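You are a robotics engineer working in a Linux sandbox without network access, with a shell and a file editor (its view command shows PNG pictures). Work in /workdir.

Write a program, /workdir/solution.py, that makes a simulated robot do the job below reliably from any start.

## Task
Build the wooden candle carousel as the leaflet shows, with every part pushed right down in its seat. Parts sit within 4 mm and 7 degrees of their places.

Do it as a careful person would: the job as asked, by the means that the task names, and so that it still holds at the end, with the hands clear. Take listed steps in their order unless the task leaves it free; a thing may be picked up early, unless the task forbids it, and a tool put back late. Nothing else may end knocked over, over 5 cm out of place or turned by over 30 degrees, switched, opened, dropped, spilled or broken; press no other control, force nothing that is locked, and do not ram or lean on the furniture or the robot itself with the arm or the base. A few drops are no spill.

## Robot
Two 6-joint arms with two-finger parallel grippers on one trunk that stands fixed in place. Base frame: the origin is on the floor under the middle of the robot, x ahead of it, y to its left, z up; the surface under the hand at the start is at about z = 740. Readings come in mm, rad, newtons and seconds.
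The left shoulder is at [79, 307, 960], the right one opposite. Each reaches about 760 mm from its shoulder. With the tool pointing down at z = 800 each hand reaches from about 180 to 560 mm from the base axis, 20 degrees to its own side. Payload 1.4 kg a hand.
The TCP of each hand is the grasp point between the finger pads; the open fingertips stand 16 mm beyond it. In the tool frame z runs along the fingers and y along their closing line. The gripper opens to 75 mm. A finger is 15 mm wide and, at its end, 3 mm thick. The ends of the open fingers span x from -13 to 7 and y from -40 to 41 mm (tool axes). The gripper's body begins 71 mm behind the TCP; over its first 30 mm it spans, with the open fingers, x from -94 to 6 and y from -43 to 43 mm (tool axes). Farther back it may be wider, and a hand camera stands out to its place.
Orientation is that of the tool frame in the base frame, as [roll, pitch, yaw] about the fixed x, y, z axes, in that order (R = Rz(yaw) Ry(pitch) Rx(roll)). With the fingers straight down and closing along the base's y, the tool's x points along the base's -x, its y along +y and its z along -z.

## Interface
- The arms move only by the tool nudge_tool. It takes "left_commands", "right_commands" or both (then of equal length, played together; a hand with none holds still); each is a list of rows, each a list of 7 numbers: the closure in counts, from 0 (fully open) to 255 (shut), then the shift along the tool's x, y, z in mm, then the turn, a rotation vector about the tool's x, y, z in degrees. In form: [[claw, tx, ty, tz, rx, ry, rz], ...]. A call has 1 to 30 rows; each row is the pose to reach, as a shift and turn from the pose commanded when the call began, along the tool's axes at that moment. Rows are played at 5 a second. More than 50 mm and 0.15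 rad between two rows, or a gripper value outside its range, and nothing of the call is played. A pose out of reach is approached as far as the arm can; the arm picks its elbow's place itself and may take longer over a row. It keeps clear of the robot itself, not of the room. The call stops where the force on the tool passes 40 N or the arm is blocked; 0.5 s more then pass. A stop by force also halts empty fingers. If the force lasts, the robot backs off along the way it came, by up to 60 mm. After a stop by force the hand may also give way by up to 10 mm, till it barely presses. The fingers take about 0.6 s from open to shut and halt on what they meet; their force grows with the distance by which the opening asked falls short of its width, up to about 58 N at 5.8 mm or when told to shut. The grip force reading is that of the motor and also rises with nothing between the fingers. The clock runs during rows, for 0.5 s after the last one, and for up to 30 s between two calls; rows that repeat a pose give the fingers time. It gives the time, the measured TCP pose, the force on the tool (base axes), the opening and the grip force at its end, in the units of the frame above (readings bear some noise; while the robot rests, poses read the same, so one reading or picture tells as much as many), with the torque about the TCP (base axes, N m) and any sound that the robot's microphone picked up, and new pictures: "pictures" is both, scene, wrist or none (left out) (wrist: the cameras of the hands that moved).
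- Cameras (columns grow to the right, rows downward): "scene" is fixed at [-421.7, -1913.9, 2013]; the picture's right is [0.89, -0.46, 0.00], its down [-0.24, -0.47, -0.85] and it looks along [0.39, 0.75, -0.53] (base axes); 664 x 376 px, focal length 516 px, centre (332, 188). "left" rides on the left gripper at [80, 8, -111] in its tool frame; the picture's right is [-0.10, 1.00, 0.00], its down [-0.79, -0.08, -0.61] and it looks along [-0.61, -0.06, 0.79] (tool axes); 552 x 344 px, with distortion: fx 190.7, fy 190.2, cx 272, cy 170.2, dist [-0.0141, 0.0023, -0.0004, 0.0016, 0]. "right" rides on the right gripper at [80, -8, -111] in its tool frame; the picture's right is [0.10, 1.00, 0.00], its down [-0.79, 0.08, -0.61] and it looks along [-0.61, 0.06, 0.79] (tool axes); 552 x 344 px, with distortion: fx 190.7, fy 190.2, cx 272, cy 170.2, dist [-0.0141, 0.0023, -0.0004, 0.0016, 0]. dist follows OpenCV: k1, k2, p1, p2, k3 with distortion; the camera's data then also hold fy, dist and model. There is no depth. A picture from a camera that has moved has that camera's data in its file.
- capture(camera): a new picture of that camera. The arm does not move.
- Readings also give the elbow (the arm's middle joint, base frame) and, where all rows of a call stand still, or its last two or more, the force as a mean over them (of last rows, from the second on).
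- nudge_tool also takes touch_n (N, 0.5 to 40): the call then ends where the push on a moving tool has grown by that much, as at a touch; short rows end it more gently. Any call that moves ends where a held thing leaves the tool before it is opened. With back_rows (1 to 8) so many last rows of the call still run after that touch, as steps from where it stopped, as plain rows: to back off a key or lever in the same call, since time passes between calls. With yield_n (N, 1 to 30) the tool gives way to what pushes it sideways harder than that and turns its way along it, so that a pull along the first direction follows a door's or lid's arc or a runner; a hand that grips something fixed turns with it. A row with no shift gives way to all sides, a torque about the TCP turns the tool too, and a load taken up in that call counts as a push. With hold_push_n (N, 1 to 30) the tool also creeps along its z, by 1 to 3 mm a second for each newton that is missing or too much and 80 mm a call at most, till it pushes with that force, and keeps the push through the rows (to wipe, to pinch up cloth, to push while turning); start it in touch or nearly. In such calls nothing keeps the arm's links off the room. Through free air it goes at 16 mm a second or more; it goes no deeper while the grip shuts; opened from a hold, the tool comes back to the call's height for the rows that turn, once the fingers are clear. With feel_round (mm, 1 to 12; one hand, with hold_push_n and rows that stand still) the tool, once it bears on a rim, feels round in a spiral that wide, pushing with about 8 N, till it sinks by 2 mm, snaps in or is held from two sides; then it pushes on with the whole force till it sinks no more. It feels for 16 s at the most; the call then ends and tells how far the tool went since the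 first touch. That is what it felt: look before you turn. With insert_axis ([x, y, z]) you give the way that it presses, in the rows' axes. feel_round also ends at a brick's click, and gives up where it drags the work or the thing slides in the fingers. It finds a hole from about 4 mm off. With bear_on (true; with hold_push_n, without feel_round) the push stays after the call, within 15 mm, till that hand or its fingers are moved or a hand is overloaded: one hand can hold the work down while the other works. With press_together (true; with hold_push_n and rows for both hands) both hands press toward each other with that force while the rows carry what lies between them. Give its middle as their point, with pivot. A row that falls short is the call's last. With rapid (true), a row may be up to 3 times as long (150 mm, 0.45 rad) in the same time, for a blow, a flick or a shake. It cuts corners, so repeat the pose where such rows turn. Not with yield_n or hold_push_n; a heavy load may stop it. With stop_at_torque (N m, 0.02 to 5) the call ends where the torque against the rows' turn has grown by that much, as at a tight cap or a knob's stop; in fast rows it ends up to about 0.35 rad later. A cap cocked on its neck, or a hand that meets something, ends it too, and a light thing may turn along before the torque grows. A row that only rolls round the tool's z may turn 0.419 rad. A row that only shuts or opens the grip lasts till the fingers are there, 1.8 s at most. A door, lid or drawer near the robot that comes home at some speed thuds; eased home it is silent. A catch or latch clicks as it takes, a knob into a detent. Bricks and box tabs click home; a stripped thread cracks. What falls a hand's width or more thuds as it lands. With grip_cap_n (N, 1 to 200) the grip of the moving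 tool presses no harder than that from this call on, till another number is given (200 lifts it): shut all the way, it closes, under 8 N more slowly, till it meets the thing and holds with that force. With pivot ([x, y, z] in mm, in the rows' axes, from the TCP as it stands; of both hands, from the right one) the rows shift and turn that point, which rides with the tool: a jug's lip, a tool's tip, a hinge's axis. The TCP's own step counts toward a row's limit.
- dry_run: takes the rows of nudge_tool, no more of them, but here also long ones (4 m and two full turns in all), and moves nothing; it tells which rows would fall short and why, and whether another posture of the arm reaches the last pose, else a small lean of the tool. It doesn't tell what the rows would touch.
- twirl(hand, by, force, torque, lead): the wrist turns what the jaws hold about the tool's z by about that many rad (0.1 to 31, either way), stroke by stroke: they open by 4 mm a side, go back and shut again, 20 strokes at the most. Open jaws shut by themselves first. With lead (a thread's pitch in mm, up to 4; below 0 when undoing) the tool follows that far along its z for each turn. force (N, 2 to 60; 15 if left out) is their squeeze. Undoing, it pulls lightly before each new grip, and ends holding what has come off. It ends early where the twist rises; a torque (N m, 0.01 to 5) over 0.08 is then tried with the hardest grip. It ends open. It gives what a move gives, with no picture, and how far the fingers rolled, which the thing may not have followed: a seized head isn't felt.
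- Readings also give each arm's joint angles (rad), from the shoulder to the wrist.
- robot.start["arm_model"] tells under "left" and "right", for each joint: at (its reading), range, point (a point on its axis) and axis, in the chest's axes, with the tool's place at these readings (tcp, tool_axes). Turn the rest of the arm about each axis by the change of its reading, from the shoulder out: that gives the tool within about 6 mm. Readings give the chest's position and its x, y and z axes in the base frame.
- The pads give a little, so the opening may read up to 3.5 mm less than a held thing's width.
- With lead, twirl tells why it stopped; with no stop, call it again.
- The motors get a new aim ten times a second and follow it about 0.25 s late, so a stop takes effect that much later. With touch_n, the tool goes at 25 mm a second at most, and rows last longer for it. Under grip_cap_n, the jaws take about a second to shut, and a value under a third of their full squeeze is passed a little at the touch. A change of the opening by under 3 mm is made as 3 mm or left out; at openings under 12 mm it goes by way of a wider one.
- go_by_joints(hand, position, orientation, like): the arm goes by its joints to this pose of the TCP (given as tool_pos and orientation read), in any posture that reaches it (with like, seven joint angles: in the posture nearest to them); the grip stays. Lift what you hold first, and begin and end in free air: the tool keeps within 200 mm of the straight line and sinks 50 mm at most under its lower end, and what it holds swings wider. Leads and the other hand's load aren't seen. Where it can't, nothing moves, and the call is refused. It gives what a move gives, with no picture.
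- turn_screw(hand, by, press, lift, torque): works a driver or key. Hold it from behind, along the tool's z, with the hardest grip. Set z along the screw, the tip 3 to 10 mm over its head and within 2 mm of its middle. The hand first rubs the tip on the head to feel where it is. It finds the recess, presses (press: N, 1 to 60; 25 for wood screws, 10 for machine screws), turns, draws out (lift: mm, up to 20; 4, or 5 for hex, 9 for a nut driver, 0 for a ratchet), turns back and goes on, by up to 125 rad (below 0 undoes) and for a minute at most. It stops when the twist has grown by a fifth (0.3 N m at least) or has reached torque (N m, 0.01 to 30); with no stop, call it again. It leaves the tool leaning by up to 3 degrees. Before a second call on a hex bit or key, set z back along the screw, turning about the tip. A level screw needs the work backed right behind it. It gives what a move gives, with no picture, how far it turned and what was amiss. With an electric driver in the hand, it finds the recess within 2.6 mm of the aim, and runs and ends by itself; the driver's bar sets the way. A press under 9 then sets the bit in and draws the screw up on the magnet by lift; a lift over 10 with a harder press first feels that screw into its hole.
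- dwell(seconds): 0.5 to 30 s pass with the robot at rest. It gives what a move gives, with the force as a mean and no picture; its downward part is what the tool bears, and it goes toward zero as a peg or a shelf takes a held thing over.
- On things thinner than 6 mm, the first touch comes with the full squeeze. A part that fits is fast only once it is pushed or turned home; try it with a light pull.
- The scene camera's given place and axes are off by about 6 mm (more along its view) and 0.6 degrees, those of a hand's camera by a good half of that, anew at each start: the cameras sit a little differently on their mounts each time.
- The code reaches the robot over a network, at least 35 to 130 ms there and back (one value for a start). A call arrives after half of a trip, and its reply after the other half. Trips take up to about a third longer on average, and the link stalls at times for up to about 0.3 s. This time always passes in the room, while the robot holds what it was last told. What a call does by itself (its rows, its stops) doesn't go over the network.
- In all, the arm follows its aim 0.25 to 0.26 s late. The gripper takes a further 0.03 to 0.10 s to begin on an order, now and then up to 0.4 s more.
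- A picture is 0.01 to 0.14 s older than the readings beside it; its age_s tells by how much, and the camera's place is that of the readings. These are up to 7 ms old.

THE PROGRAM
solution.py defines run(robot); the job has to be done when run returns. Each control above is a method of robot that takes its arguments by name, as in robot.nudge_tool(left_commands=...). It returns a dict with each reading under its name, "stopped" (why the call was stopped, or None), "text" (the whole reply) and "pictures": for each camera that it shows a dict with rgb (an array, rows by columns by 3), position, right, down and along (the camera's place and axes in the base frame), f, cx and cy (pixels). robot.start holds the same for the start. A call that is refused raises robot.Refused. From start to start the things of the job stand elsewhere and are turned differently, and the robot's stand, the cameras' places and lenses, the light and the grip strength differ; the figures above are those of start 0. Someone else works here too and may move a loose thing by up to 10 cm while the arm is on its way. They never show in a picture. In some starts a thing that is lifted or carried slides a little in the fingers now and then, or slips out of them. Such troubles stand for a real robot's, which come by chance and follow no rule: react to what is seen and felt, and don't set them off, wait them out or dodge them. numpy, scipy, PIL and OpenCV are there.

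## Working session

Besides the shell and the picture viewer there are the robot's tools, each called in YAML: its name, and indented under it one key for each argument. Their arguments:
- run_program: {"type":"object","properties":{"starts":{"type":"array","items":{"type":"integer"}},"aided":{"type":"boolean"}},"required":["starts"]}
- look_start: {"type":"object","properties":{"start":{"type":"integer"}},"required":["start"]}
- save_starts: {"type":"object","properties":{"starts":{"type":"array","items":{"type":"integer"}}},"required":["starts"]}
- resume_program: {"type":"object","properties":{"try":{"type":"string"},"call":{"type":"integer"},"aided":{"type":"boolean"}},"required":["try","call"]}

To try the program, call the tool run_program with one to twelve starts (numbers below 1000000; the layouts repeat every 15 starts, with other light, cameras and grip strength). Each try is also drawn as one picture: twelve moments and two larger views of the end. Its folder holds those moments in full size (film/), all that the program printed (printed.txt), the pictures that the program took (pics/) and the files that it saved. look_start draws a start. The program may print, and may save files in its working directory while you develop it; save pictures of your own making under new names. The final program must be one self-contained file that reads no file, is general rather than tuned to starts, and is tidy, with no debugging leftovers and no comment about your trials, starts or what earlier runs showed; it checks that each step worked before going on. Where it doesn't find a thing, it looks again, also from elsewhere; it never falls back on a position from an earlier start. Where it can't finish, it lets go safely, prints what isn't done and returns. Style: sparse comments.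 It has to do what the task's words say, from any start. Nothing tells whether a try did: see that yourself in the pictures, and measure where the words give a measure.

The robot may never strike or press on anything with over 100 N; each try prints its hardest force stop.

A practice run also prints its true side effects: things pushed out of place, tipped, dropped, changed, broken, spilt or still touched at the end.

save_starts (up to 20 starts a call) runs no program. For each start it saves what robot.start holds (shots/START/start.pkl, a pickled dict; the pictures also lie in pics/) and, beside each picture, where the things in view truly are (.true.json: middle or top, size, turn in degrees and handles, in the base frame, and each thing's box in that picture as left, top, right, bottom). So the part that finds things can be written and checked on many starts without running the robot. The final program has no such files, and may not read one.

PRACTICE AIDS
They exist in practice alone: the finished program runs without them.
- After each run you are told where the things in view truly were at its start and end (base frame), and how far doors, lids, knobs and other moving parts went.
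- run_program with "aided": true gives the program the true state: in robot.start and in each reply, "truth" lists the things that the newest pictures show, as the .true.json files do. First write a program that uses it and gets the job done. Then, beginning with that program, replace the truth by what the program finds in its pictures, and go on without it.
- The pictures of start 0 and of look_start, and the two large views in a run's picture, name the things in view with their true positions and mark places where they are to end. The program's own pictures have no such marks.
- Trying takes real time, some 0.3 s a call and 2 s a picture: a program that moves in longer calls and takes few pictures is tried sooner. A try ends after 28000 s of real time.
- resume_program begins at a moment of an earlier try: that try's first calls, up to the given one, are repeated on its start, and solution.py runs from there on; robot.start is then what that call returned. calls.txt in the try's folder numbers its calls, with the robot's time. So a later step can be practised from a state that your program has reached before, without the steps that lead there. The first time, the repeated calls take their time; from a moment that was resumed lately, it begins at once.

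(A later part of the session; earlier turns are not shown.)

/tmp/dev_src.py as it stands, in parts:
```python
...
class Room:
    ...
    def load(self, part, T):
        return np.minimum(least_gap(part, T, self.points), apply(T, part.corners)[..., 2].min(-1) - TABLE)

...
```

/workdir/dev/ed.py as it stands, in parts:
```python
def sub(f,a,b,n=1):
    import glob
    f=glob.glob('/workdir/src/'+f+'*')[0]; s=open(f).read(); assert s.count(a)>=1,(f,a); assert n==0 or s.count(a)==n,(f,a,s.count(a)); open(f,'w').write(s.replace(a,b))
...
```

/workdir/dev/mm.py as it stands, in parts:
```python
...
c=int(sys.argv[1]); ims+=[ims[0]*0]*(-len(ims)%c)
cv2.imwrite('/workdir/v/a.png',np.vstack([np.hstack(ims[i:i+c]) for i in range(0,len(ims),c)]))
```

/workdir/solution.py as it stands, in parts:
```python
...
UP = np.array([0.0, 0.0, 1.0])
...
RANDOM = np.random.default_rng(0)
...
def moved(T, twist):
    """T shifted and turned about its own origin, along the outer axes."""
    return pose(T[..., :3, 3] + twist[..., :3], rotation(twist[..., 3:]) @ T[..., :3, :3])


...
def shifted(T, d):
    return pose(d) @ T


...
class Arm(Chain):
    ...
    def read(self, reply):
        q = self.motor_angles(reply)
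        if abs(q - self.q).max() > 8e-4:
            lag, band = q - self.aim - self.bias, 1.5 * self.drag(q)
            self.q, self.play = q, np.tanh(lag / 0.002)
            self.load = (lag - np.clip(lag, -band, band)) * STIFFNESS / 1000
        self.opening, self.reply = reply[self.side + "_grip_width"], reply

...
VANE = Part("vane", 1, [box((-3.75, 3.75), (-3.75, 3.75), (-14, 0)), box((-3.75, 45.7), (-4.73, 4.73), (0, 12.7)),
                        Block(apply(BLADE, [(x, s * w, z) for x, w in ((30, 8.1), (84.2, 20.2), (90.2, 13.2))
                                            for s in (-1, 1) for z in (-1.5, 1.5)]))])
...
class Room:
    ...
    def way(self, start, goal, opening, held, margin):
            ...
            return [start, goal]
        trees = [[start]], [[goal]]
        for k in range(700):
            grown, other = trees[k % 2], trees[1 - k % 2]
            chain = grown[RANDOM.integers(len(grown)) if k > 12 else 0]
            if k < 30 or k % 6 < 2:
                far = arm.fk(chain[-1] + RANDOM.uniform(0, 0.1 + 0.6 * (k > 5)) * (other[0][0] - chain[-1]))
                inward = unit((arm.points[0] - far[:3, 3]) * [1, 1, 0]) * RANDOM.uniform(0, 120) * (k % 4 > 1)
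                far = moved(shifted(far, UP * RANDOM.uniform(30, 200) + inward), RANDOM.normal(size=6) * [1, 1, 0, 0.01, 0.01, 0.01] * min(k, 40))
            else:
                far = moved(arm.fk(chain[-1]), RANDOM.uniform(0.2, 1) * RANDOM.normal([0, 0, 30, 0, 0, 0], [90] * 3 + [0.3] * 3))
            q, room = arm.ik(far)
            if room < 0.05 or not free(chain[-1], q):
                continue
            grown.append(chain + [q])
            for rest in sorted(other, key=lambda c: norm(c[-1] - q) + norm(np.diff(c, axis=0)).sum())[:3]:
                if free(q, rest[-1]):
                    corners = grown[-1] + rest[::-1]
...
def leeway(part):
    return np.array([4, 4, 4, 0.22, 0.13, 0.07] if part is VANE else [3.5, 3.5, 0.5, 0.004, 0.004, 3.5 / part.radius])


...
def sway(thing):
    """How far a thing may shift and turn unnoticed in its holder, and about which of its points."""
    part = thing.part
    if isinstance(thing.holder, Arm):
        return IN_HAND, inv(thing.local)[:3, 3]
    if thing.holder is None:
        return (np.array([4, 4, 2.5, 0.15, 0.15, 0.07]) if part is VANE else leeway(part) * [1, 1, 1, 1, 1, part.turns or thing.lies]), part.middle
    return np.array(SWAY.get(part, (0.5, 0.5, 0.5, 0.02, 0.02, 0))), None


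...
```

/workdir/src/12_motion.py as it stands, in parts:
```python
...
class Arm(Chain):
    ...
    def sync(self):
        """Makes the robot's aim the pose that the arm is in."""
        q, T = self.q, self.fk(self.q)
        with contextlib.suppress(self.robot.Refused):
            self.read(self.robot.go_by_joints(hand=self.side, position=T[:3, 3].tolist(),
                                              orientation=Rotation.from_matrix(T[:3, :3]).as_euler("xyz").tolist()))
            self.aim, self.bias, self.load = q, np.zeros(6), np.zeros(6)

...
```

```bash
cd /workdir && python3 - <<'E'
exec(open('/workdir/dev/ed.py').read())
sub('45','''                far = moved(shifted(far, UP * RANDOM.uniform(30, 200) + inward), RANDOM.normal(size=6) * [1, 1, 0, 0.01, 0.01, 0.01] * min(k, 40))
''','''                far = shifted(far, UP * RANDOM.uniform(30, 200) + inward)
                far = moved(far, RANDOM.normal(size=6) * [1, 1, 0, 0.01, 0.01, 0.01] * min(k, 40))
''')
sub('66','''        return (np.array([4, 4, 2.5, 0.15, 0.15, 0.07]) if part is VANE else leeway(part) * [1, 1, 1, 1, 1, part.turns or thing.lies]), part.middle
''','''        on_table = leeway(part) * [1, 1, 1, 1, 1, part.turns or thing.lies]
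        return (np.array([4, 4, 2.5, 0.15, 0.15, 0.07]) if part is VANE else on_table), part.middle
''')
E
grep -n "def lies" -B2 -A4 src/40_world.py; python3 dev/build.py final && python3 -c "import solution" && rm -rf /tmp/src_040 && cp -r src /tmp/src_040 && cp solution.py /tmp/final_040.py; df -h /workdir | tail -1
```

```text
33-
34-    @property
35:    def lies(self):
36-        return abs(self.place[2, 2]) < 0.9
37-
38-    @property
39-    def holders(self):
3091 lines
/dev/vda        252G   20G   62G  25% /
```

run_program:
  starts: [100,101,102,103,104,105,106,107,108,109,110,111]

```text
start 100: the program ran to its end; ended at 1865 s after 1285 calls; force stops 0; side effects: none; picture: runs/040_start100/film.png
truly, at the start (base frame, mm): carousel base middle [531.0, 46.0, 758.0], turned -88.0 degrees; spindle middle [508.0, 318.0, 839.0], turned -90.0 degrees; white turntable middle [631.0, 325.0, 753.0], turned -5.0 degrees; green tree middle [490.0, 178.0, 771.0], turned 79.0 degrees; green tree middle [371.0, 324.0, 771.0], turned -60.0 degrees; green tree middle [465.0, 469.0, 771.0], turned -55.0 degrees; turned pillar middle [510.0, 370.0, 825.0], turned -90.0 degrees; turned pillar middle [510.0, 266.0, 825.0], turned -90.0 degrees; crossbar middle [699.0, -282.0, 747.0], turned 11.0 degrees; red hub middle [672.0, 506.0, 759.0], turned 89.0 degrees; vane middle [359.0, 76.0, 747.0], turned 158.0 degrees; vane middle [379.0, -117.0, 747.0], turned 73.0 degrees; vane middle [377.0, -294.0, 747.0], turned -174.0 degrees; vane middle [525.0, -295.0, 768.0], turned -1.0 degrees; vane middle [648.0, -144.0, 747.0], turned 111.0 degrees; vane middle [591.0, -370.0, 751.0], turned 164.0 degrees
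truly, at the end (base frame, mm): carousel base middle [531.0, 46.0, 758.0], turned -88.0 degrees; spindle middle [531.0, 47.0, 839.0], turned 172.0 degrees; white turntable middle [531.0, 47.0, 797.0], turned -146.0 degrees; green tree middle [517.0, 16.0, 816.0], turned 63.0 degrees; green tree middle [512.0, 75.0, 815.0], turned -123.0 degrees; turned pillar middle [534.0, -32.0, 821.0], turned -79.0 degrees; turned pillar middle [528.0, 124.0, 821.0], turned -107.0 degrees; crossbar middle [531.0, 46.0, 887.0], turned -88.0 degrees; red hub middle [530.0, 48.0, 931.0], turned 114.0 degrees; vane middle [471.0, 21.0, 928.0], turned -156.0 degrees; vane middle [537.0, 112.0, 928.0], turned 84.0 degrees; vane middle [523.0, -16.0, 929.0], turned -96.0 degrees; vane middle [589.0, 74.0, 929.0], turned 24.0 degrees; vane middle [478.0, 85.0, 928.0], turned 144.0 degrees; vane middle [582.0, 10.0, 929.0], turned -36.0 degrees; red candle middle [471.0, 92.0, 794.0], turned -130.0 degrees
At 189 s, turntable: the grasp doesn't suit; planning anew.
At 441 s, tree: out of reach; planning anew.
The carousel is built.

start 101: the program ran to its end; ended at 1748 s after 1216 calls; force stops 0; side effects: none; picture: runs/040_start101/film.png
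truly, at the start (base frame, mm): carousel base middle [475.0, 200.0, 758.0], turned -90.0 degrees; spindle middle [472.0, 460.0, 839.0], turned -86.0 degrees; white turntable middle [269.0, 620.0, 753.0], turned 81.0 degrees; green tree middle [320.0, 492.0, 750.0], turned 138.0 degrees; green tree middle [637.0, 253.0, 771.0], turned 128.0 degrees; green tree middle [412.0, 629.0, 771.0], turned -137.0 degrees; turned pillar middle [467.0, 511.0, 825.0], turned -86.0 degrees; turned pillar middle [475.0, 408.0, 825.0], turned -86.0 degrees; crossbar middle [638.0, -41.0, 747.0], turned -91.0 degrees; red hub middle [636.0, 403.0, 759.0], turned 71.0 degrees; vane middle [625.0, 153.0, 747.0], turned 48.0 degrees; vane middle [293.0, 81.0, 747.0], turned 142.0 degrees; vane middle [456.0, -52.0, 768.0], turned 1.0 degrees; vane middle [320.0, -10.0, 747.0], turned 134.0 degrees; vane middle [419.0, 63.0, 768.0], turned -176.0 degrees; vane middle [641.0, -114.0, 761.0], turned 129.0 degrees
truly, at the end (base frame, mm): carousel base middle [355.0, 207.0, 758.0], turned -82.0 degrees; spindle middle [354.0, 208.0, 839.0], turned 43.0 degrees; white turntable middle [354.0, 207.0, 797.0], turned 172.0 degrees; green tree middle [359.0, 241.0, 815.0], turned 152.0 degrees; green tree middle [381.0, 186.0, 816.0], turned -57.0 degrees; green tree middle [323.0, 194.0, 815.0], turned -88.0 degrees; turned pillar middle [365.0, 129.0, 821.0], turned -142.0 degrees; turned pillar middle [344.0, 284.0, 821.0], turned -104.0 degrees; crossbar middle [355.0, 207.0, 887.0], turned -82.0 degrees; red hub middle [353.0, 209.0, 931.0], turned 56.0 degrees; vane middle [411.0, 238.0, 928.0], turned 26.0 degrees; vane middle [299.0, 245.0, 927.0], turned 146.0 degrees; vane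 middle [349.0, 145.0, 930.0], turned -94.0 degrees; vane middle [295.0, 181.0, 929.0], turned -154.0 degrees; vane middle [357.0, 273.0, 927.0], turned 86.0 degrees; vane middle [407.0, 173.0, 929.0], turned -34.0 degrees
At 232 s, turntable: the seat doesn't suit the grip any more; planning anew.
At 513 s, tree: the arm fell short; planning anew.
At 537 s, tree: stopped in row 5 (left hand): the held thing left the tool; the commanded pose is now the measured one; planning anew.
The carousel is built.

start 102: the program ran to its end; ended at 1924 s after 1355 calls; force stops 0; side effects: none; picture: runs/040_start102/film.png
truly, at the start (base frame, mm): carousel base middle [449.0, -198.0, 758.0], turned -76.0 degrees; spindle middle [475.0, 65.0, 839.0], turned -89.0 degrees; white turntable middle [570.0, -9.0, 753.0], turned -90.0 degrees; green tree middle [496.0, 212.0, 771.0], turned -11.0 degrees; green tree middle [338.0, 107.0, 771.0], turned -1.0 degrees; green tree middle [563.0, 192.0, 771.0], turned -109.0 degrees; turned pillar middle [476.0, 117.0, 825.0], turned -89.0 degrees; turned pillar middle [478.0, 13.0, 825.0], turned -89.0 degrees; crossbar middle [566.0, -474.0, 747.0], turned -76.0 degrees; red hub middle [651.0, 140.0, 759.0], turned 49.0 degrees; vane middle [342.0, -391.0, 748.0], turned 32.0 degrees; vane middle [617.0, -613.0, 747.0], turned -116.0 degrees; vane middle [544.0, -407.0, 761.0], turned -15.0 degrees; vane middle [644.0, -479.0, 747.0], turned -101.0 degrees; vane middle [446.0, -676.0, 751.0], turned -35.0 degrees; vane middle [340.0, -575.0, 751.0], turned 37.0 degrees
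truly, at the end (base frame, mm): carousel base middle [329.0, -178.0, 758.0], turned -76.0 degrees; spindle middle [329.0, -179.0, 839.0], turned 82.0 degrees; white turntable middle [329.0, -179.0, 797.0], turned 91.0 degrees; green tree middle [363.0, -179.0, 816.0], turned -88.0 degrees; green tree middle [312.0, -209.0, 815.0], turned 154.0 degrees; green tree middle [312.0, -150.0, 816.0], turned 174.0 degrees; turned pillar middle [348.0, -254.0, 821.0], turned -96.0 degrees; turned pillar middle [311.0, -103.0, 821.0], turned -106.0 degrees; crossbar middle [329.0, -179.0, 887.0], turned 104.0 degrees; red hub middle [329.0, -181.0, 931.0], turned -138.0 degrees; vane middle [372.0, -229.0, 928.0], turned -48.0 degrees; vane middle [392.0, -167.0, 929.0], turned 12.0 degrees; vane middle [309.0, -242.0, 928.0], turned -108.0 degrees; vane middle [348.0, -120.0, 929.0], turned 72.0 degrees; vane middle [285.0, -133.0, 929.0], turned 132.0 degrees; vane middle [266.0, -194.0, 928.0], turned -168.0 degrees
At 117 s, spindle: the grasp doesn't suit; planning anew.
At 121 s, spindle: the grasp doesn't suit; planning anew.
At 1245 s, vane: a thing had to be looked for; planning anew.
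At 1352 s, vane: a thing had to be looked for; planning anew.
The carousel is built.

start 103: the program ran to its end; ended at 2133 s after 1429 calls; force stops 0; side effects: none; picture: runs/040_start103/film.png
truly, at the start (base frame, mm): carousel base middle [559.0, -83.0, 758.0], turned -97.0 degrees; spindle middle [429.0, 171.0, 839.0], turned -106.0 degrees; white turntable middle [573.0, 104.0, 753.0], turned -86.0 degrees; green tree middle [541.0, 347.0, 771.0], turned -25.0 degrees; green tree middle [700.0, 94.0, 771.0], turned -88.0 degrees; green tree middle [504.0, 278.0, 771.0], turned 22.0 degrees; turned pillar middle [446.0, 220.0, 825.0], turned -106.0 degrees; turned pillar middle [417.0, 120.0, 825.0], turned -106.0 degrees; crossbar middle [607.0, -336.0, 747.0], turned -87.0 degrees; red hub middle [764.0, 185.0, 759.0], turned -162.0 degrees; vane middle [666.0, -367.0, 747.0], turned -101.0 degrees; vane middle [503.0, -297.0, 768.0], turned 3.0 degrees; vane middle [561.0, -415.0, 754.0], turned -20.0 degrees; vane middle [470.0, -583.0, 747.0], turned -110.0 degrees; vane middle [371.0, -341.0, 747.0], turned 45.0 degrees; vane middle [512.0, -488.0, 768.0], turned 3.0 degrees
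truly, at the end (base frame, mm): carousel base middle [347.0, -94.0, 758.0], turned -97.0 degrees; spindle middle [349.0, -95.0, 839.0], turned 13.0 degrees; white turntable middle [348.0, -95.0, 797.0], turned 69.0 degrees; green tree middle [322.0, -116.0, 816.0], turned 21.0 degrees; green tree middle [342.0, -61.0, 816.0], turned -174.0 degrees; green tree middle [380.0, -106.0, 815.0], turned 76.0 degrees; turned pillar middle [338.0, -172.0, 821.0], turned -124.0 degrees; turned pillar middle [358.0, -17.0, 821.0], turned -129.0 degrees; crossbar middle [348.0, -94.0, 887.0], turned -97.0 degrees; red hub middle [350.0, -95.0, 931.0], turned 19.0 degrees; vane middle [329.0, -34.0, 929.0], turned 109.0 degrees; vane middle [413.0, -107.0, 927.0], turned -11.0 degrees; vane middle [392.0, -46.0, 927.0], turned 50.0 degrees; vane middle [287.0, -83.0, 930.0], turned 169.0 degrees; vane middle [371.0, -155.0, 928.0], turned -71.0 degrees; vane middle [308.0, -144.0, 929.0], turned -131.0 degrees
At 924 s, candle: the seat doesn't suit the grip any more; planning anew.
At 1581 s, vane: stopped in row 5 (left hand): the held thing left the tool; the commanded pose is now the measured one; planning anew.
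At 1604 s, vane: a thing had to be looked for; planning anew.
At 1853 s, vane: a thing had to be looked for; planning anew.
The carousel is built.

start 104: the program ran to its end; ended at 1877 s after 1347 calls; force stops 0; side effects: none; picture: runs/040_start104/film.png
truly, at the start (base frame, mm): carousel base middle [514.0, -135.0, 758.0], turned -104.0 degrees; spindle middle [509.0, 126.0, 839.0], turned -92.0 degrees; white turntable middle [606.0, 73.0, 753.0], turned 91.0 degrees; green tree middle [423.0, 286.0, 771.0], turned -100.0 degrees; green tree middle [328.0, 200.0, 771.0], turned -76.0 degrees; green tree middle [333.0, -66.0, 771.0], turned 69.0 degrees; turned pillar middle [512.0, 178.0, 825.0], turned -92.0 degrees; turned pillar middle [509.0, 74.0, 825.0], turned -92.0 degrees; crossbar middle [550.0, -400.0, 747.0], turned -90.0 degrees; red hub middle [705.0, 182.0, 759.0], turned 144.0 degrees; vane middle [508.0, -325.0, 747.0], turned 64.0 degrees; vane middle [337.0, -379.0, 747.0], turned -87.0 degrees; vane middle [620.0, -368.0, 747.0], turned 7.0 degrees; vane middle [561.0, -527.0, 747.0], turned -47.0 degrees; vane middle [349.0, -504.0, 751.0], turned 61.0 degrees; vane middle [400.0, -627.0, 751.0], turned 98.0 degrees
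truly, at the end (base frame, mm): carousel base middle [463.0, -141.0, 758.0], turned -97.0 degrees; white turntable middle [464.0, -141.0, 797.0], turned 177.0 degrees; green tree middle [465.0, -107.0, 815.0], turned -120.0 degrees; green tree middle [492.0, -159.0, 816.0], turned -19.0 degrees; green tree middle [434.0, -156.0, 816.0], turned 165.0 degrees; turned pillar middle [453.0, -219.0, 821.0], turned -128.0 degrees; turned pillar middle [473.0, -64.0, 821.0], turned -104.0 degrees; crossbar middle [464.0, -141.0, 887.0], turned 83.0 degrees; red hub middle [463.0, -139.0, 931.0], turned -160.0 degrees; vane middle [526.0, -150.0, 929.0], turned -10.0 degrees; vane middle [441.0, -78.0, 927.0], turned 110.0 degrees; vane middle [399.0, -128.0, 928.0], turned 170.0 degrees; vane middle [504.0, -89.0, 928.0], turned 50.0 degrees; vane middle [485.0, -199.0, 929.0], turned -70.0 degrees; vane middle [422.0, -188.0, 929.0], turned -130.0 degrees; red candle middle [399.0, -183.0, 794.0], turned -148.0 degrees
At 751 s, candle: the seat doesn't suit the grip any more; planning anew.
At 1034 s, crossbar: a thing had to be looked for; planning anew.
At 1312 s, vane: a thing had to be looked for; planning anew.
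At 1679 s, vane: a thing had to be looked for; planning anew.
The carousel is built.

start 105: the program ran to its end; ended at 1586 s after 1138 calls; force stops 0; side effects: none; picture: runs/040_start105/film.png
truly, at the start (base frame, mm): carousel base middle [397.0, -146.0, 758.0], turned 84.0 degrees; spindle middle [458.0, 118.0, 839.0], turned -90.0 degrees; white turntable middle [565.0, 50.0, 753.0], turned -87.0 degrees; green tree middle [637.0, 231.0, 771.0], turned -64.0 degrees; green tree middle [592.0, 187.0, 771.0], turned -2.0 degrees; green tree middle [331.0, 38.0, 771.0], turned 51.0 degrees; turned pillar middle [460.0, 170.0, 825.0], turned -90.0 degrees; turned pillar middle [460.0, 66.0, 825.0], turned -90.0 degrees; crossbar middle [550.0, -400.0, 747.0], turned -90.0 degrees; red hub middle [488.0, 296.0, 759.0], turned 165.0 degrees; vane middle [448.0, -308.0, 768.0], turned 0.0 degrees; vane middle [448.0, -356.0, 768.0], turned 0.0 degrees; vane middle [336.0, -376.0, 747.0], turned -82.0 degrees; vane middle [503.0, -578.0, 747.0], turned 131.0 degrees; vane middle [615.0, -343.0, 747.0], turned 49.0 degrees; vane middle [580.0, -488.0, 754.0], turned 126.0 degrees
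truly, at the end (base frame, mm): carousel base middle [331.0, -147.0, 758.0], turned 90.0 degrees; spindle middle [333.0, -146.0, 839.0], turned -48.0 degrees; white turntable middle [332.0, -147.0, 797.0], turned -8.0 degrees; green tree middle [327.0, -180.0, 816.0], turned 151.0 degrees; green tree middle [305.0, -125.0, 816.0], turned 106.0 degrees; turned pillar middle [331.0, -69.0, 821.0], turned -131.0 degrees; turned pillar middle [332.0, -225.0, 821.0], turned -71.0 degrees; crossbar middle [332.0, -147.0, 887.0], turned 90.0 degrees; red hub middle [334.0, -145.0, 931.0], turned 131.0 degrees; vane middle [395.0, -166.0, 928.0], turned -19.0 degrees; vane middle [322.0, -81.0, 928.0], turned 101.0 degrees; vane middle [383.0, -103.0, 927.0], turned 41.0 degrees; vane middle [285.0, -187.0, 930.0], turned -139.0 degrees; vane middle [346.0, -208.0, 929.0], turned -79.0 degrees; vane middle [273.0, -123.0, 929.0], turned 161.0 degrees; red candle middle [274.0, -196.0, 794.0], turned -166.0 degrees
The carousel is built.

start 106: the program ran to its end; ended at 1558 s after 1076 calls; force stops 0; side effects: none; picture: runs/040_start106/film.png
truly, at the start (base frame, mm): carousel base middle [448.0, -127.0, 758.0], turned -108.0 degrees; spindle middle [464.0, 151.0, 839.0], turned -86.0 degrees; white turntable middle [604.0, 71.0, 753.0], turned -180.0 degrees; green tree middle [311.0, 152.0, 771.0], turned -165.0 degrees; green tree middle [326.0, 228.0, 771.0], turned 155.0 degrees; green tree middle [321.0, 43.0, 771.0], turned -66.0 degrees; turned pillar middle [463.0, 203.0, 825.0], turned -86.0 degrees; turned pillar middle [470.0, 99.0, 825.0], turned -86.0 degrees; crossbar middle [641.0, -290.0, 747.0], turned -85.0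 degrees; red hub middle [575.0, 196.0, 759.0], turned -126.0 degrees; vane middle [474.0, -304.0, 768.0], turned 1.0 degrees; vane middle [582.0, -385.0, 747.0], turned 69.0 degrees; vane middle [443.0, -592.0, 760.0], turned 32.0 degrees; vane middle [478.0, -448.0, 768.0], turned 1.0 degrees; vane middle [560.0, -521.0, 747.0], turned -174.0 degrees; vane middle [327.0, -410.0, 747.0], turned -175.0 degrees
truly, at the end (base frame, mm): carousel base middle [332.0, -120.0, 758.0], turned -102.0 degrees; white turntable middle [332.0, -119.0, 797.0], turned -171.0 degrees; green tree middle [305.0, -141.0, 816.0], turned -165.0 degrees; green tree middle [363.0, -131.0, 816.0], turned -156.0 degrees; green tree middle [326.0, -86.0, 815.0], turned -66.0 degrees; turned pillar middle [348.0, -43.0, 821.0], turned -141.0 degrees; turned pillar middle [316.0, -196.0, 821.0], turned -64.0 degrees; crossbar middle [333.0, -120.0, 887.0], turned -102.0 degrees; red hub middle [331.0, -117.0, 931.0], turned -173.0 degrees; vane middle [324.0, -53.0, 927.0], turned 97.0 degrees; vane middle [272.0, -92.0, 928.0], turned 157.0 degrees; vane middle [383.0, -79.0, 928.0], turned 37.0 degrees; vane middle [391.0, -143.0, 929.0], turned -23.0 degrees; vane middle [339.0, -181.0, 930.0], turned -83.0 degrees; vane middle [280.0, -156.0, 929.0], turned -143.0 degrees; red candle middle [285.0, -60.0, 794.0], turned -145.0 degrees
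The carousel is built.

start 107: the program ran to its end; ended at 1799 s after 1298 calls; force stops 0; side effects: none; picture: runs/040_start107/film.png
truly, at the start (base frame, mm): carousel base middle [564.0, -104.0, 758.0], turned -92.0 degrees; spindle middle [508.0, 168.0, 839.0], turned -90.0 degrees; white turntable middle [707.0, 346.0, 753.0], turned 21.0 degrees; green tree middle [468.0, 322.0, 771.0], turned -13.0 degrees; green tree middle [356.0, -63.0, 771.0], turned 40.0 degrees; green tree middle [406.0, 281.0, 771.0], turned 94.0 degrees; turned pillar middle [510.0, 220.0, 825.0], turned -90.0 degrees; turned pillar middle [510.0, 116.0, 825.0], turned -90.0 degrees; crossbar middle [563.0, -328.0, 747.0], turned 96.0 degrees; red hub middle [690.0, 133.0, 759.0], turned 26.0 degrees; vane middle [475.0, -290.0, 769.0], turned -160.0 degrees; vane middle [389.0, -294.0, 747.0], turned 65.0 degrees; vane middle [658.0, -291.0, 747.0], turned 109.0 degrees; vane middle [546.0, -496.0, 747.0], turned -148.0 degrees; vane middle [634.0, -429.0, 747.0], turned -99.0 degrees; vane middle [373.0, -418.0, 751.0], turned 165.0 degrees
truly, at the end (base frame, mm): carousel base middle [488.0, -93.0, 758.0], turned -93.0 degrees; spindle middle [487.0, -93.0, 839.0], turned -58.0 degrees; white turntable middle [488.0, -93.0, 797.0], turned 44.0 degrees; green tree middle [496.0, -61.0, 816.0], turned -58.0 degrees; green tree middle [454.0, -101.0, 815.0], turned 106.0 degrees; turned pillar middle [492.0, -15.0, 821.0], turned -123.0 degrees; turned pillar middle [484.0, -171.0, 821.0], turned -127.0 degrees; crossbar middle [488.0, -93.0, 887.0], turned -93.0 degrees; red hub middle [487.0, -93.0, 931.0], turned -85.0 degrees; vane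 middle [450.0, -40.0, 928.0], turned 125.0 degrees; vane middle [524.0, -145.0, 929.0], turned -55.0 degrees; vane middle [423.0, -99.0, 928.0], turned -175.0 degrees; vane middle [460.0, -151.0, 929.0], turned -115.0 degrees; vane middle [551.0, -87.0, 929.0], turned 5.0 degrees; vane middle [514.0, -34.0, 928.0], turned 65.0 degrees; red candle middle [427.0, -139.0, 794.0], turned -125.0 degrees
At 1393 s, vane: a thing had to be looked for; planning anew.
The carousel is built.

start 108: the program ran to its end; ended at 2217 s after 1541 calls; force stops 0; side effects: none; picture: runs/040_start108/film.png
truly, at the start (base frame, mm): carousel base middle [475.0, -100.0, 758.0], turned -90.0 degrees; spindle middle [461.0, 157.0, 839.0], turned -92.0 degrees; white turntable middle [605.0, 68.0, 753.0], turned -85.0 degrees; green tree middle [313.0, 302.0, 771.0], turned 157.0 degrees; green tree middle [555.0, 305.0, 771.0], turned -62.0 degrees; green tree middle [352.0, 174.0, 771.0], turned 43.0 degrees; turned pillar middle [465.0, 209.0, 825.0], turned -92.0 degrees; turned pillar middle [462.0, 105.0, 825.0], turned -92.0 degrees; crossbar middle [571.0, -394.0, 747.0], turned -84.0 degrees; red hub middle [762.0, 191.0, 759.0], turned 136.0 degrees; vane middle [628.0, -133.0, 747.0], turned -103.0 degrees; vane middle [405.0, -266.0, 769.0], turned -115.0 degrees; vane middle [317.0, -34.0, 747.0], turned 113.0 degrees; vane middle [503.0, -299.0, 747.0], turned -102.0 degrees; vane middle [592.0, -443.0, 757.0], turned 166.0 degrees; vane middle [326.0, -390.0, 751.0], turned 128.0 degrees
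truly, at the end (base frame, mm): carousel base middle [475.0, -99.0, 758.0], turned -90.0 degrees; white turntable middle [475.0, -99.0, 797.0], turned 20.0 degrees; green tree middle [486.0, -132.0, 815.0], turned -158.0 degrees; green tree middle [442.0, -94.0, 815.0], turned 122.0 degrees; turned pillar middle [475.0, -178.0, 821.0], turned -120.0 degrees; turned pillar middle [475.0, -21.0, 821.0], turned -98.0 degrees; crossbar middle [475.0, -100.0, 887.0], turned 90.0 degrees; red hub middle [474.0, -101.0, 931.0], turned 89.0 degrees; vane middle [538.0, -102.0, 929.0], turned -1.0 degrees; vane middle [441.0, -157.0, 928.0], turned -121.0 degrees; vane middle [442.0, -45.0, 929.0], turned 119.0 degrees; vane middle [409.0, -100.0, 928.0], turned 179.0 degrees; vane middle [505.0, -157.0, 928.0], turned -61.0 degrees; vane middle [506.0, -46.0, 929.0], turned 59.0 degrees; red candle middle [417.0, -149.0, 794.0], turned -140.0 degrees; red candle middle [417.0, -51.0, 794.0], turned -90.0 degrees
At 504 s, tree: out of reach; planning anew.
At 558 s, tree: out of reach; planning anew.
At 885 s, candle: out of reach; planning anew.
At 1358 s, hub: a thing had to be looked for; planning anew.
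At 1707 s, vane: a thing had to be looked for; planning anew.
At 2079 s, vane: a thing had to be looked for; planning anew.
The carousel is built.

start 109: the program ran to its end; ended at 1736 s after 1237 calls; force stops 0; side effects: none; picture: runs/040_start109/film.png
truly, at the start (base frame, mm): carousel base middle [452.0, -183.0, 758.0], turned 179.0 degrees; spindle middle [458.0, 68.0, 839.0], turned -90.0 degrees; white turntable middle [580.0, 34.0, 753.0], turned 79.0 degrees; green tree middle [379.0, 255.0, 771.0], turned -6.0 degrees; green tree middle [635.0, -92.0, 771.0], turned -11.0 degrees; green tree middle [349.0, -8.0, 771.0], turned 135.0 degrees; turned pillar middle [460.0, 120.0, 825.0], turned -90.0 degrees; turned pillar middle [460.0, 16.0, 825.0], turned -90.0 degrees; crossbar middle [561.0, -472.0, 747.0], turned -72.0 degrees; red hub middle [632.0, 168.0, 759.0], turned 47.0 degrees; vane middle [324.0, -376.0, 747.0], turned -4.0 degrees; vane middle [477.0, -367.0, 747.0], turned -105.0 degrees; vane middle [508.0, -626.0, 747.0], turned 75.0 degrees; vane middle [591.0, -546.0, 756.0], turned 104.0 degrees; vane middle [364.0, -499.0, 751.0], turned -105.0 degrees; vane middle [573.0, -456.0, 753.0], turned -169.0 degrees
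truly, at the end (base frame, mm): carousel base middle [320.0, -186.0, 758.0], turned 172.0 degrees; spindle middle [320.0, -187.0, 839.0], turned 179.0 degrees; white turntable middle [320.0, -187.0, 797.0], turned 6.0 degrees; green tree middle [289.0, -173.0, 816.0], turned -64.0 degrees; green tree middle [323.0, -221.0, 815.0], turned 22.0 degrees; green tree middle [347.0, -167.0, 816.0], turned 53.0 degrees; turned pillar middle [398.0, -197.0, 821.0], turned -156.0 degrees; turned pillar middle [243.0, -175.0, 821.0], turned -154.0 degrees; crossbar middle [321.0, -187.0, 887.0], turned -8.0 degrees; red hub middle [320.0, -188.0, 931.0], turned 8.0 degrees; vane middle [371.0, -149.0, 929.0], turned 38.0 degrees; vane middle [380.0, -212.0, 928.0], turned -22.0 degrees; vane middle [270.0, -228.0, 928.0], turned -142.0 degrees; vane middle [329.0, -252.0, 928.0], turned -82.0 degrees; vane middle [311.0, -124.0, 929.0], turned 98.0 degrees; vane middle [260.0, -164.0, 929.0], turned 158.0 degrees
At 1003 s, crossbar: a thing had to be looked for; planning anew.
The carousel is built.

start 110: the program ran to its end; ended at 1708 s after 1184 calls; force stops 0; side effects: none; picture: runs/040_start110/film.png
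truly, at the start (base frame, mm): carousel base middle [558.0, -143.0, 758.0], turned -93.0 degrees; spindle middle [464.0, 106.0, 839.0], turned -97.0 degrees; white turntable middle [587.0, 97.0, 753.0], turned -102.0 degrees; green tree middle [560.0, 303.0, 771.0], turned -78.0 degrees; green tree middle [434.0, 296.0, 771.0], turned -93.0 degrees; green tree middle [496.0, 298.0, 771.0], turned 7.0 degrees; turned pillar middle [473.0, 157.0, 825.0], turned -97.0 degrees; turned pillar middle [460.0, 54.0, 825.0], turned -97.0 degrees; crossbar middle [651.0, -495.0, 747.0], turned -25.0 degrees; red hub middle [699.0, 280.0, 759.0], turned -108.0 degrees; vane middle [357.0, -355.0, 747.0], turned 57.0 degrees; vane middle [631.0, -319.0, 747.0], turned 68.0 degrees; vane middle [480.0, -443.0, 768.0], turned -5.0 degrees; vane middle [476.0, -490.0, 768.0], turned -5.0 degrees; vane middle [410.0, -568.0, 769.0], turned -74.0 degrees; vane middle [558.0, -586.0, 747.0], turned -19.0 degrees
truly, at the end (base frame, mm): carousel base middle [315.0, -139.0, 758.0], turned -93.0 degrees; spindle middle [315.0, -140.0, 839.0], turned 152.0 degrees; white turntable middle [315.0, -139.0, 797.0], turned 177.0 degrees; green tree middle [285.0, -155.0, 816.0], turned -12.0 degrees; green tree middle [317.0, -106.0, 816.0], turned -144.0 degrees; turned pillar middle [311.0, -217.0, 821.0], turned -63.0 degrees; turned pillar middle [319.0, -61.0, 821.0], turned -122.0 degrees; crossbar middle [315.0, -139.0, 887.0], turned 87.0 degrees; red hub middle [317.0, -140.0, 931.0], turned 127.0 degrees; vane middle [376.0, -164.0, 928.0], turned -23.0 degrees; vane middle [257.0, -115.0, 929.0], turned 158.0 degrees; vane middle [325.0, -204.0, 929.0], turned -83.0 degrees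; vane middle [368.0, -101.0, 927.0], turned 37.0 degrees; vane middle [265.0, -179.0, 929.0], turned -143.0 degrees; vane middle [308.0, -76.0, 928.0], turned 97.0 degrees; red candle middle [254.0, -185.0, 794.0], turned -172.0 degrees
At 1293 s, vane: a thing had to be looked for; planning anew.
At 1360 s, vane: the grasp doesn't suit; planning anew.
At 1462 s, vane: a thing had to be looked for; planning anew.
At 1586 s, vane: a thing had to be looked for; planning anew.
The carousel is built.

start 111: the program ran to its end; ended at 2139 s after 1560 calls; force stops 0; side effects: none; picture: runs/040_start111/film.png
truly, at the start (base frame, mm): carousel base middle [525.0, 50.0, 758.0], turned -90.0 degrees; spindle middle [517.0, 315.0, 839.0], turned -93.0 degrees; white turntable middle [636.0, 277.0, 753.0], turned -106.0 degrees; green tree middle [600.0, 442.0, 771.0], turned 91.0 degrees; green tree middle [408.0, 190.0, 771.0], turned 172.0 degrees; green tree middle [353.0, -19.0, 771.0], turned 96.0 degrees; turned pillar middle [522.0, 367.0, 825.0], turned -93.0 degrees; turned pillar middle [517.0, 263.0, 825.0], turned -93.0 degrees; crossbar middle [296.0, -258.0, 747.0], turned 119.0 degrees; red hub middle [296.0, 282.0, 759.0], turned -117.0 degrees; vane middle [665.0, 25.0, 747.0], turned 75.0 degrees; vane middle [367.0, -84.0, 747.0], turned -31.0 degrees; vane middle [647.0, -102.0, 747.0], turned -27.0 degrees; vane middle [618.0, -270.0, 747.0], turned 151.0 degrees; vane middle [494.0, -400.0, 769.0], turned 36.0 degrees; vane middle [604.0, -390.0, 751.0], turned -126.0 degrees
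truly, at the end (base frame, mm): carousel base middle [474.0, 57.0, 758.0], turned -89.0 degrees; spindle middle [474.0, 56.0, 839.0], turned -60.0 degrees; white turntable middle [474.0, 56.0, 797.0], turned -168.0 degrees; green tree middle [466.0, 90.0, 816.0], turned 37.0 degrees; green tree middle [506.0, 46.0, 816.0], turned -82.0 degrees; green tree middle [449.0, 34.0, 815.0], turned 169.0 degrees; turned pillar middle [475.0, -21.0, 821.0], turned -132.0 degrees; turned pillar middle [473.0, 135.0, 821.0], turned -87.0 degrees; crossbar middle [474.0, 56.0, 887.0], turned -89.0 degrees; red hub middle [474.0, 55.0, 931.0], turned 179.0 degrees; vane middle [529.0, 21.0, 928.0], turned -31.0 degrees; vane middle [472.0, -10.0, 928.0], turned -91.0 degrees; vane middle [475.0, 119.0, 929.0], turned 89.0 degrees; vane middle [417.0, 23.0, 928.0], turned -151.0 degrees; vane middle [530.0, 86.0, 929.0], turned 29.0 degrees; vane middle [418.0, 88.0, 929.0], turned 149.0 degrees
At 1353 s, vane: the grasp doesn't suit; planning anew.
At 1438 s, vane: a thing had to be looked for; planning anew.
At 2046 s, vane: a thing had to be looked for; planning anew.
The carousel is built.
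```

```bash
cd /workdir; ls runs/040_start100 runs/040_start100/film | head -40; ls runs/040_start100/pics | tail -8; cat dev/final.py
```

```text
runs/040_start100:
calls.txt
film
film.png
pics
printed.txt
solution.py

runs/040_start100/film:
00_0s.png
01_51s.png
02_117s.png
03_187s.png
04_297s.png
05_464s.png
06_648s.png
07_888s.png
08_1103s.png
09_1357s.png
10_1585s.png
11_1865s.png
989_right.json
989_right.png
991_right.json
991_right.png
995_left.json
995_left.png
996_right.json
996_right.png
# final.py run: last known truth of all seated parts
import sys,glob,pickle,numpy as np
Z={'spindle':839,'white turntable':797,'green tree':815.5,'turned pillar':821,'red candle':794,'crossbar':887,'red hub':931,'vane':928.5}
for d in sorted(glob.glob(f'/workdir/runs/{sys.argv[1]}_start*')):
    fs=sorted(glob.glob(d+'/v*.pkl'))[::-1][:60]; seen=[]
    for f in fs:
        tr=pickle.load(open(f,'rb'))[3] or []
        for t in tr:
            n=t['name']; c=np.array(t['centre'])
            if n in Z and (f in fs[:2] or n not in('vane','green tree') ) and not any(m==n and (np.linalg.norm(c-e)<25 or n in('spindle','crossbar','red hub','white turntable')) for m,e,_ in seen): seen.append((n,c,t['tilt']))
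    print(d.split('start')[1],' '.join(f"{n.split()[-1][:3]}:"+','.join(f'{c[2]-Z[n]:.0f}/{ti:.0f}' for m,c,ti in seen if m==n and abs(c[2]-Z[n])<12) for n in Z))
```

View /workdir/runs/040_start101/film.png

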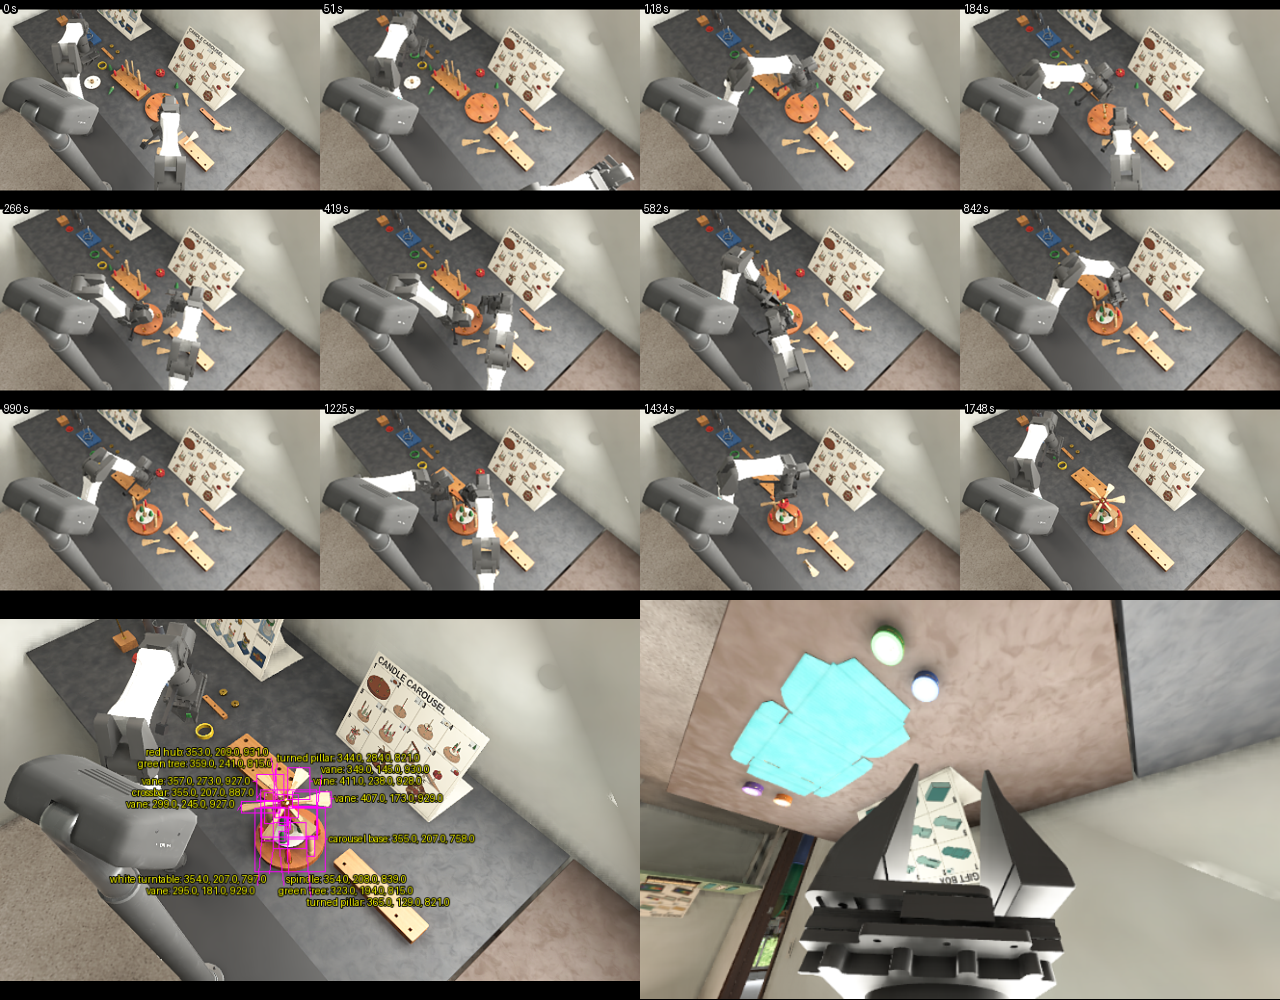

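```bash
cd /workdir && cat > dev/ends.py <<'E'
# ends.py batch start:x,y ... -> v/a.png  (last two hand pictures, cropped round the carousel)
import sys,glob,json,cv2,numpy as np,re
rows=[]
for a in sys.argv[2:]:
    s,xy=a.split(':'); P=np.array([*map(float,xy.split(',')),835.])
    fs=sorted(glob.glob(f'/workdir/runs/{sys.argv[1]}_start{s}/pics/*.png'),key=lambda f:int(re.findall(r'(\d+)_\w+\.png',f)[0]))[-2:]
    for f in fs:
        c=json.load(open(f[:-3]+'json')); d=P-np.array(c['position']); z=d@c['along']
        u,v=c['cx']+c['f']*(d@c['right'])/z,c['cy']+c['f']*(d@c['down'])/z; r=int(150*c['f']/z)
        im=cv2.resize(cv2.getRectSubPix(cv2.imread(f),(2*r,2*r),(u,v)),(400,400),interpolation=cv2.INTER_CUBIC)
        cv2.putText(im,s,(5,20),0,.7,(255,255,0),2); rows.append(im)
cv2.imwrite('/workdir/v/a.png',np.vstack([np.hstack(rows[k:k+4]) for k in range(0,len(rows),4)]))
E
python3 dev/ends.py 040 100:531,46 101:355,207 102:329,-178 103:347,-94 104:463,-141 105:331,-147 && cp v/a.png v/b.png && python3 dev/ends.py 040 106:332,-120 107:488,-93 108:475,-99 109:320,-186 110:315,-139 111:474,57
```

```text
(no output)
```

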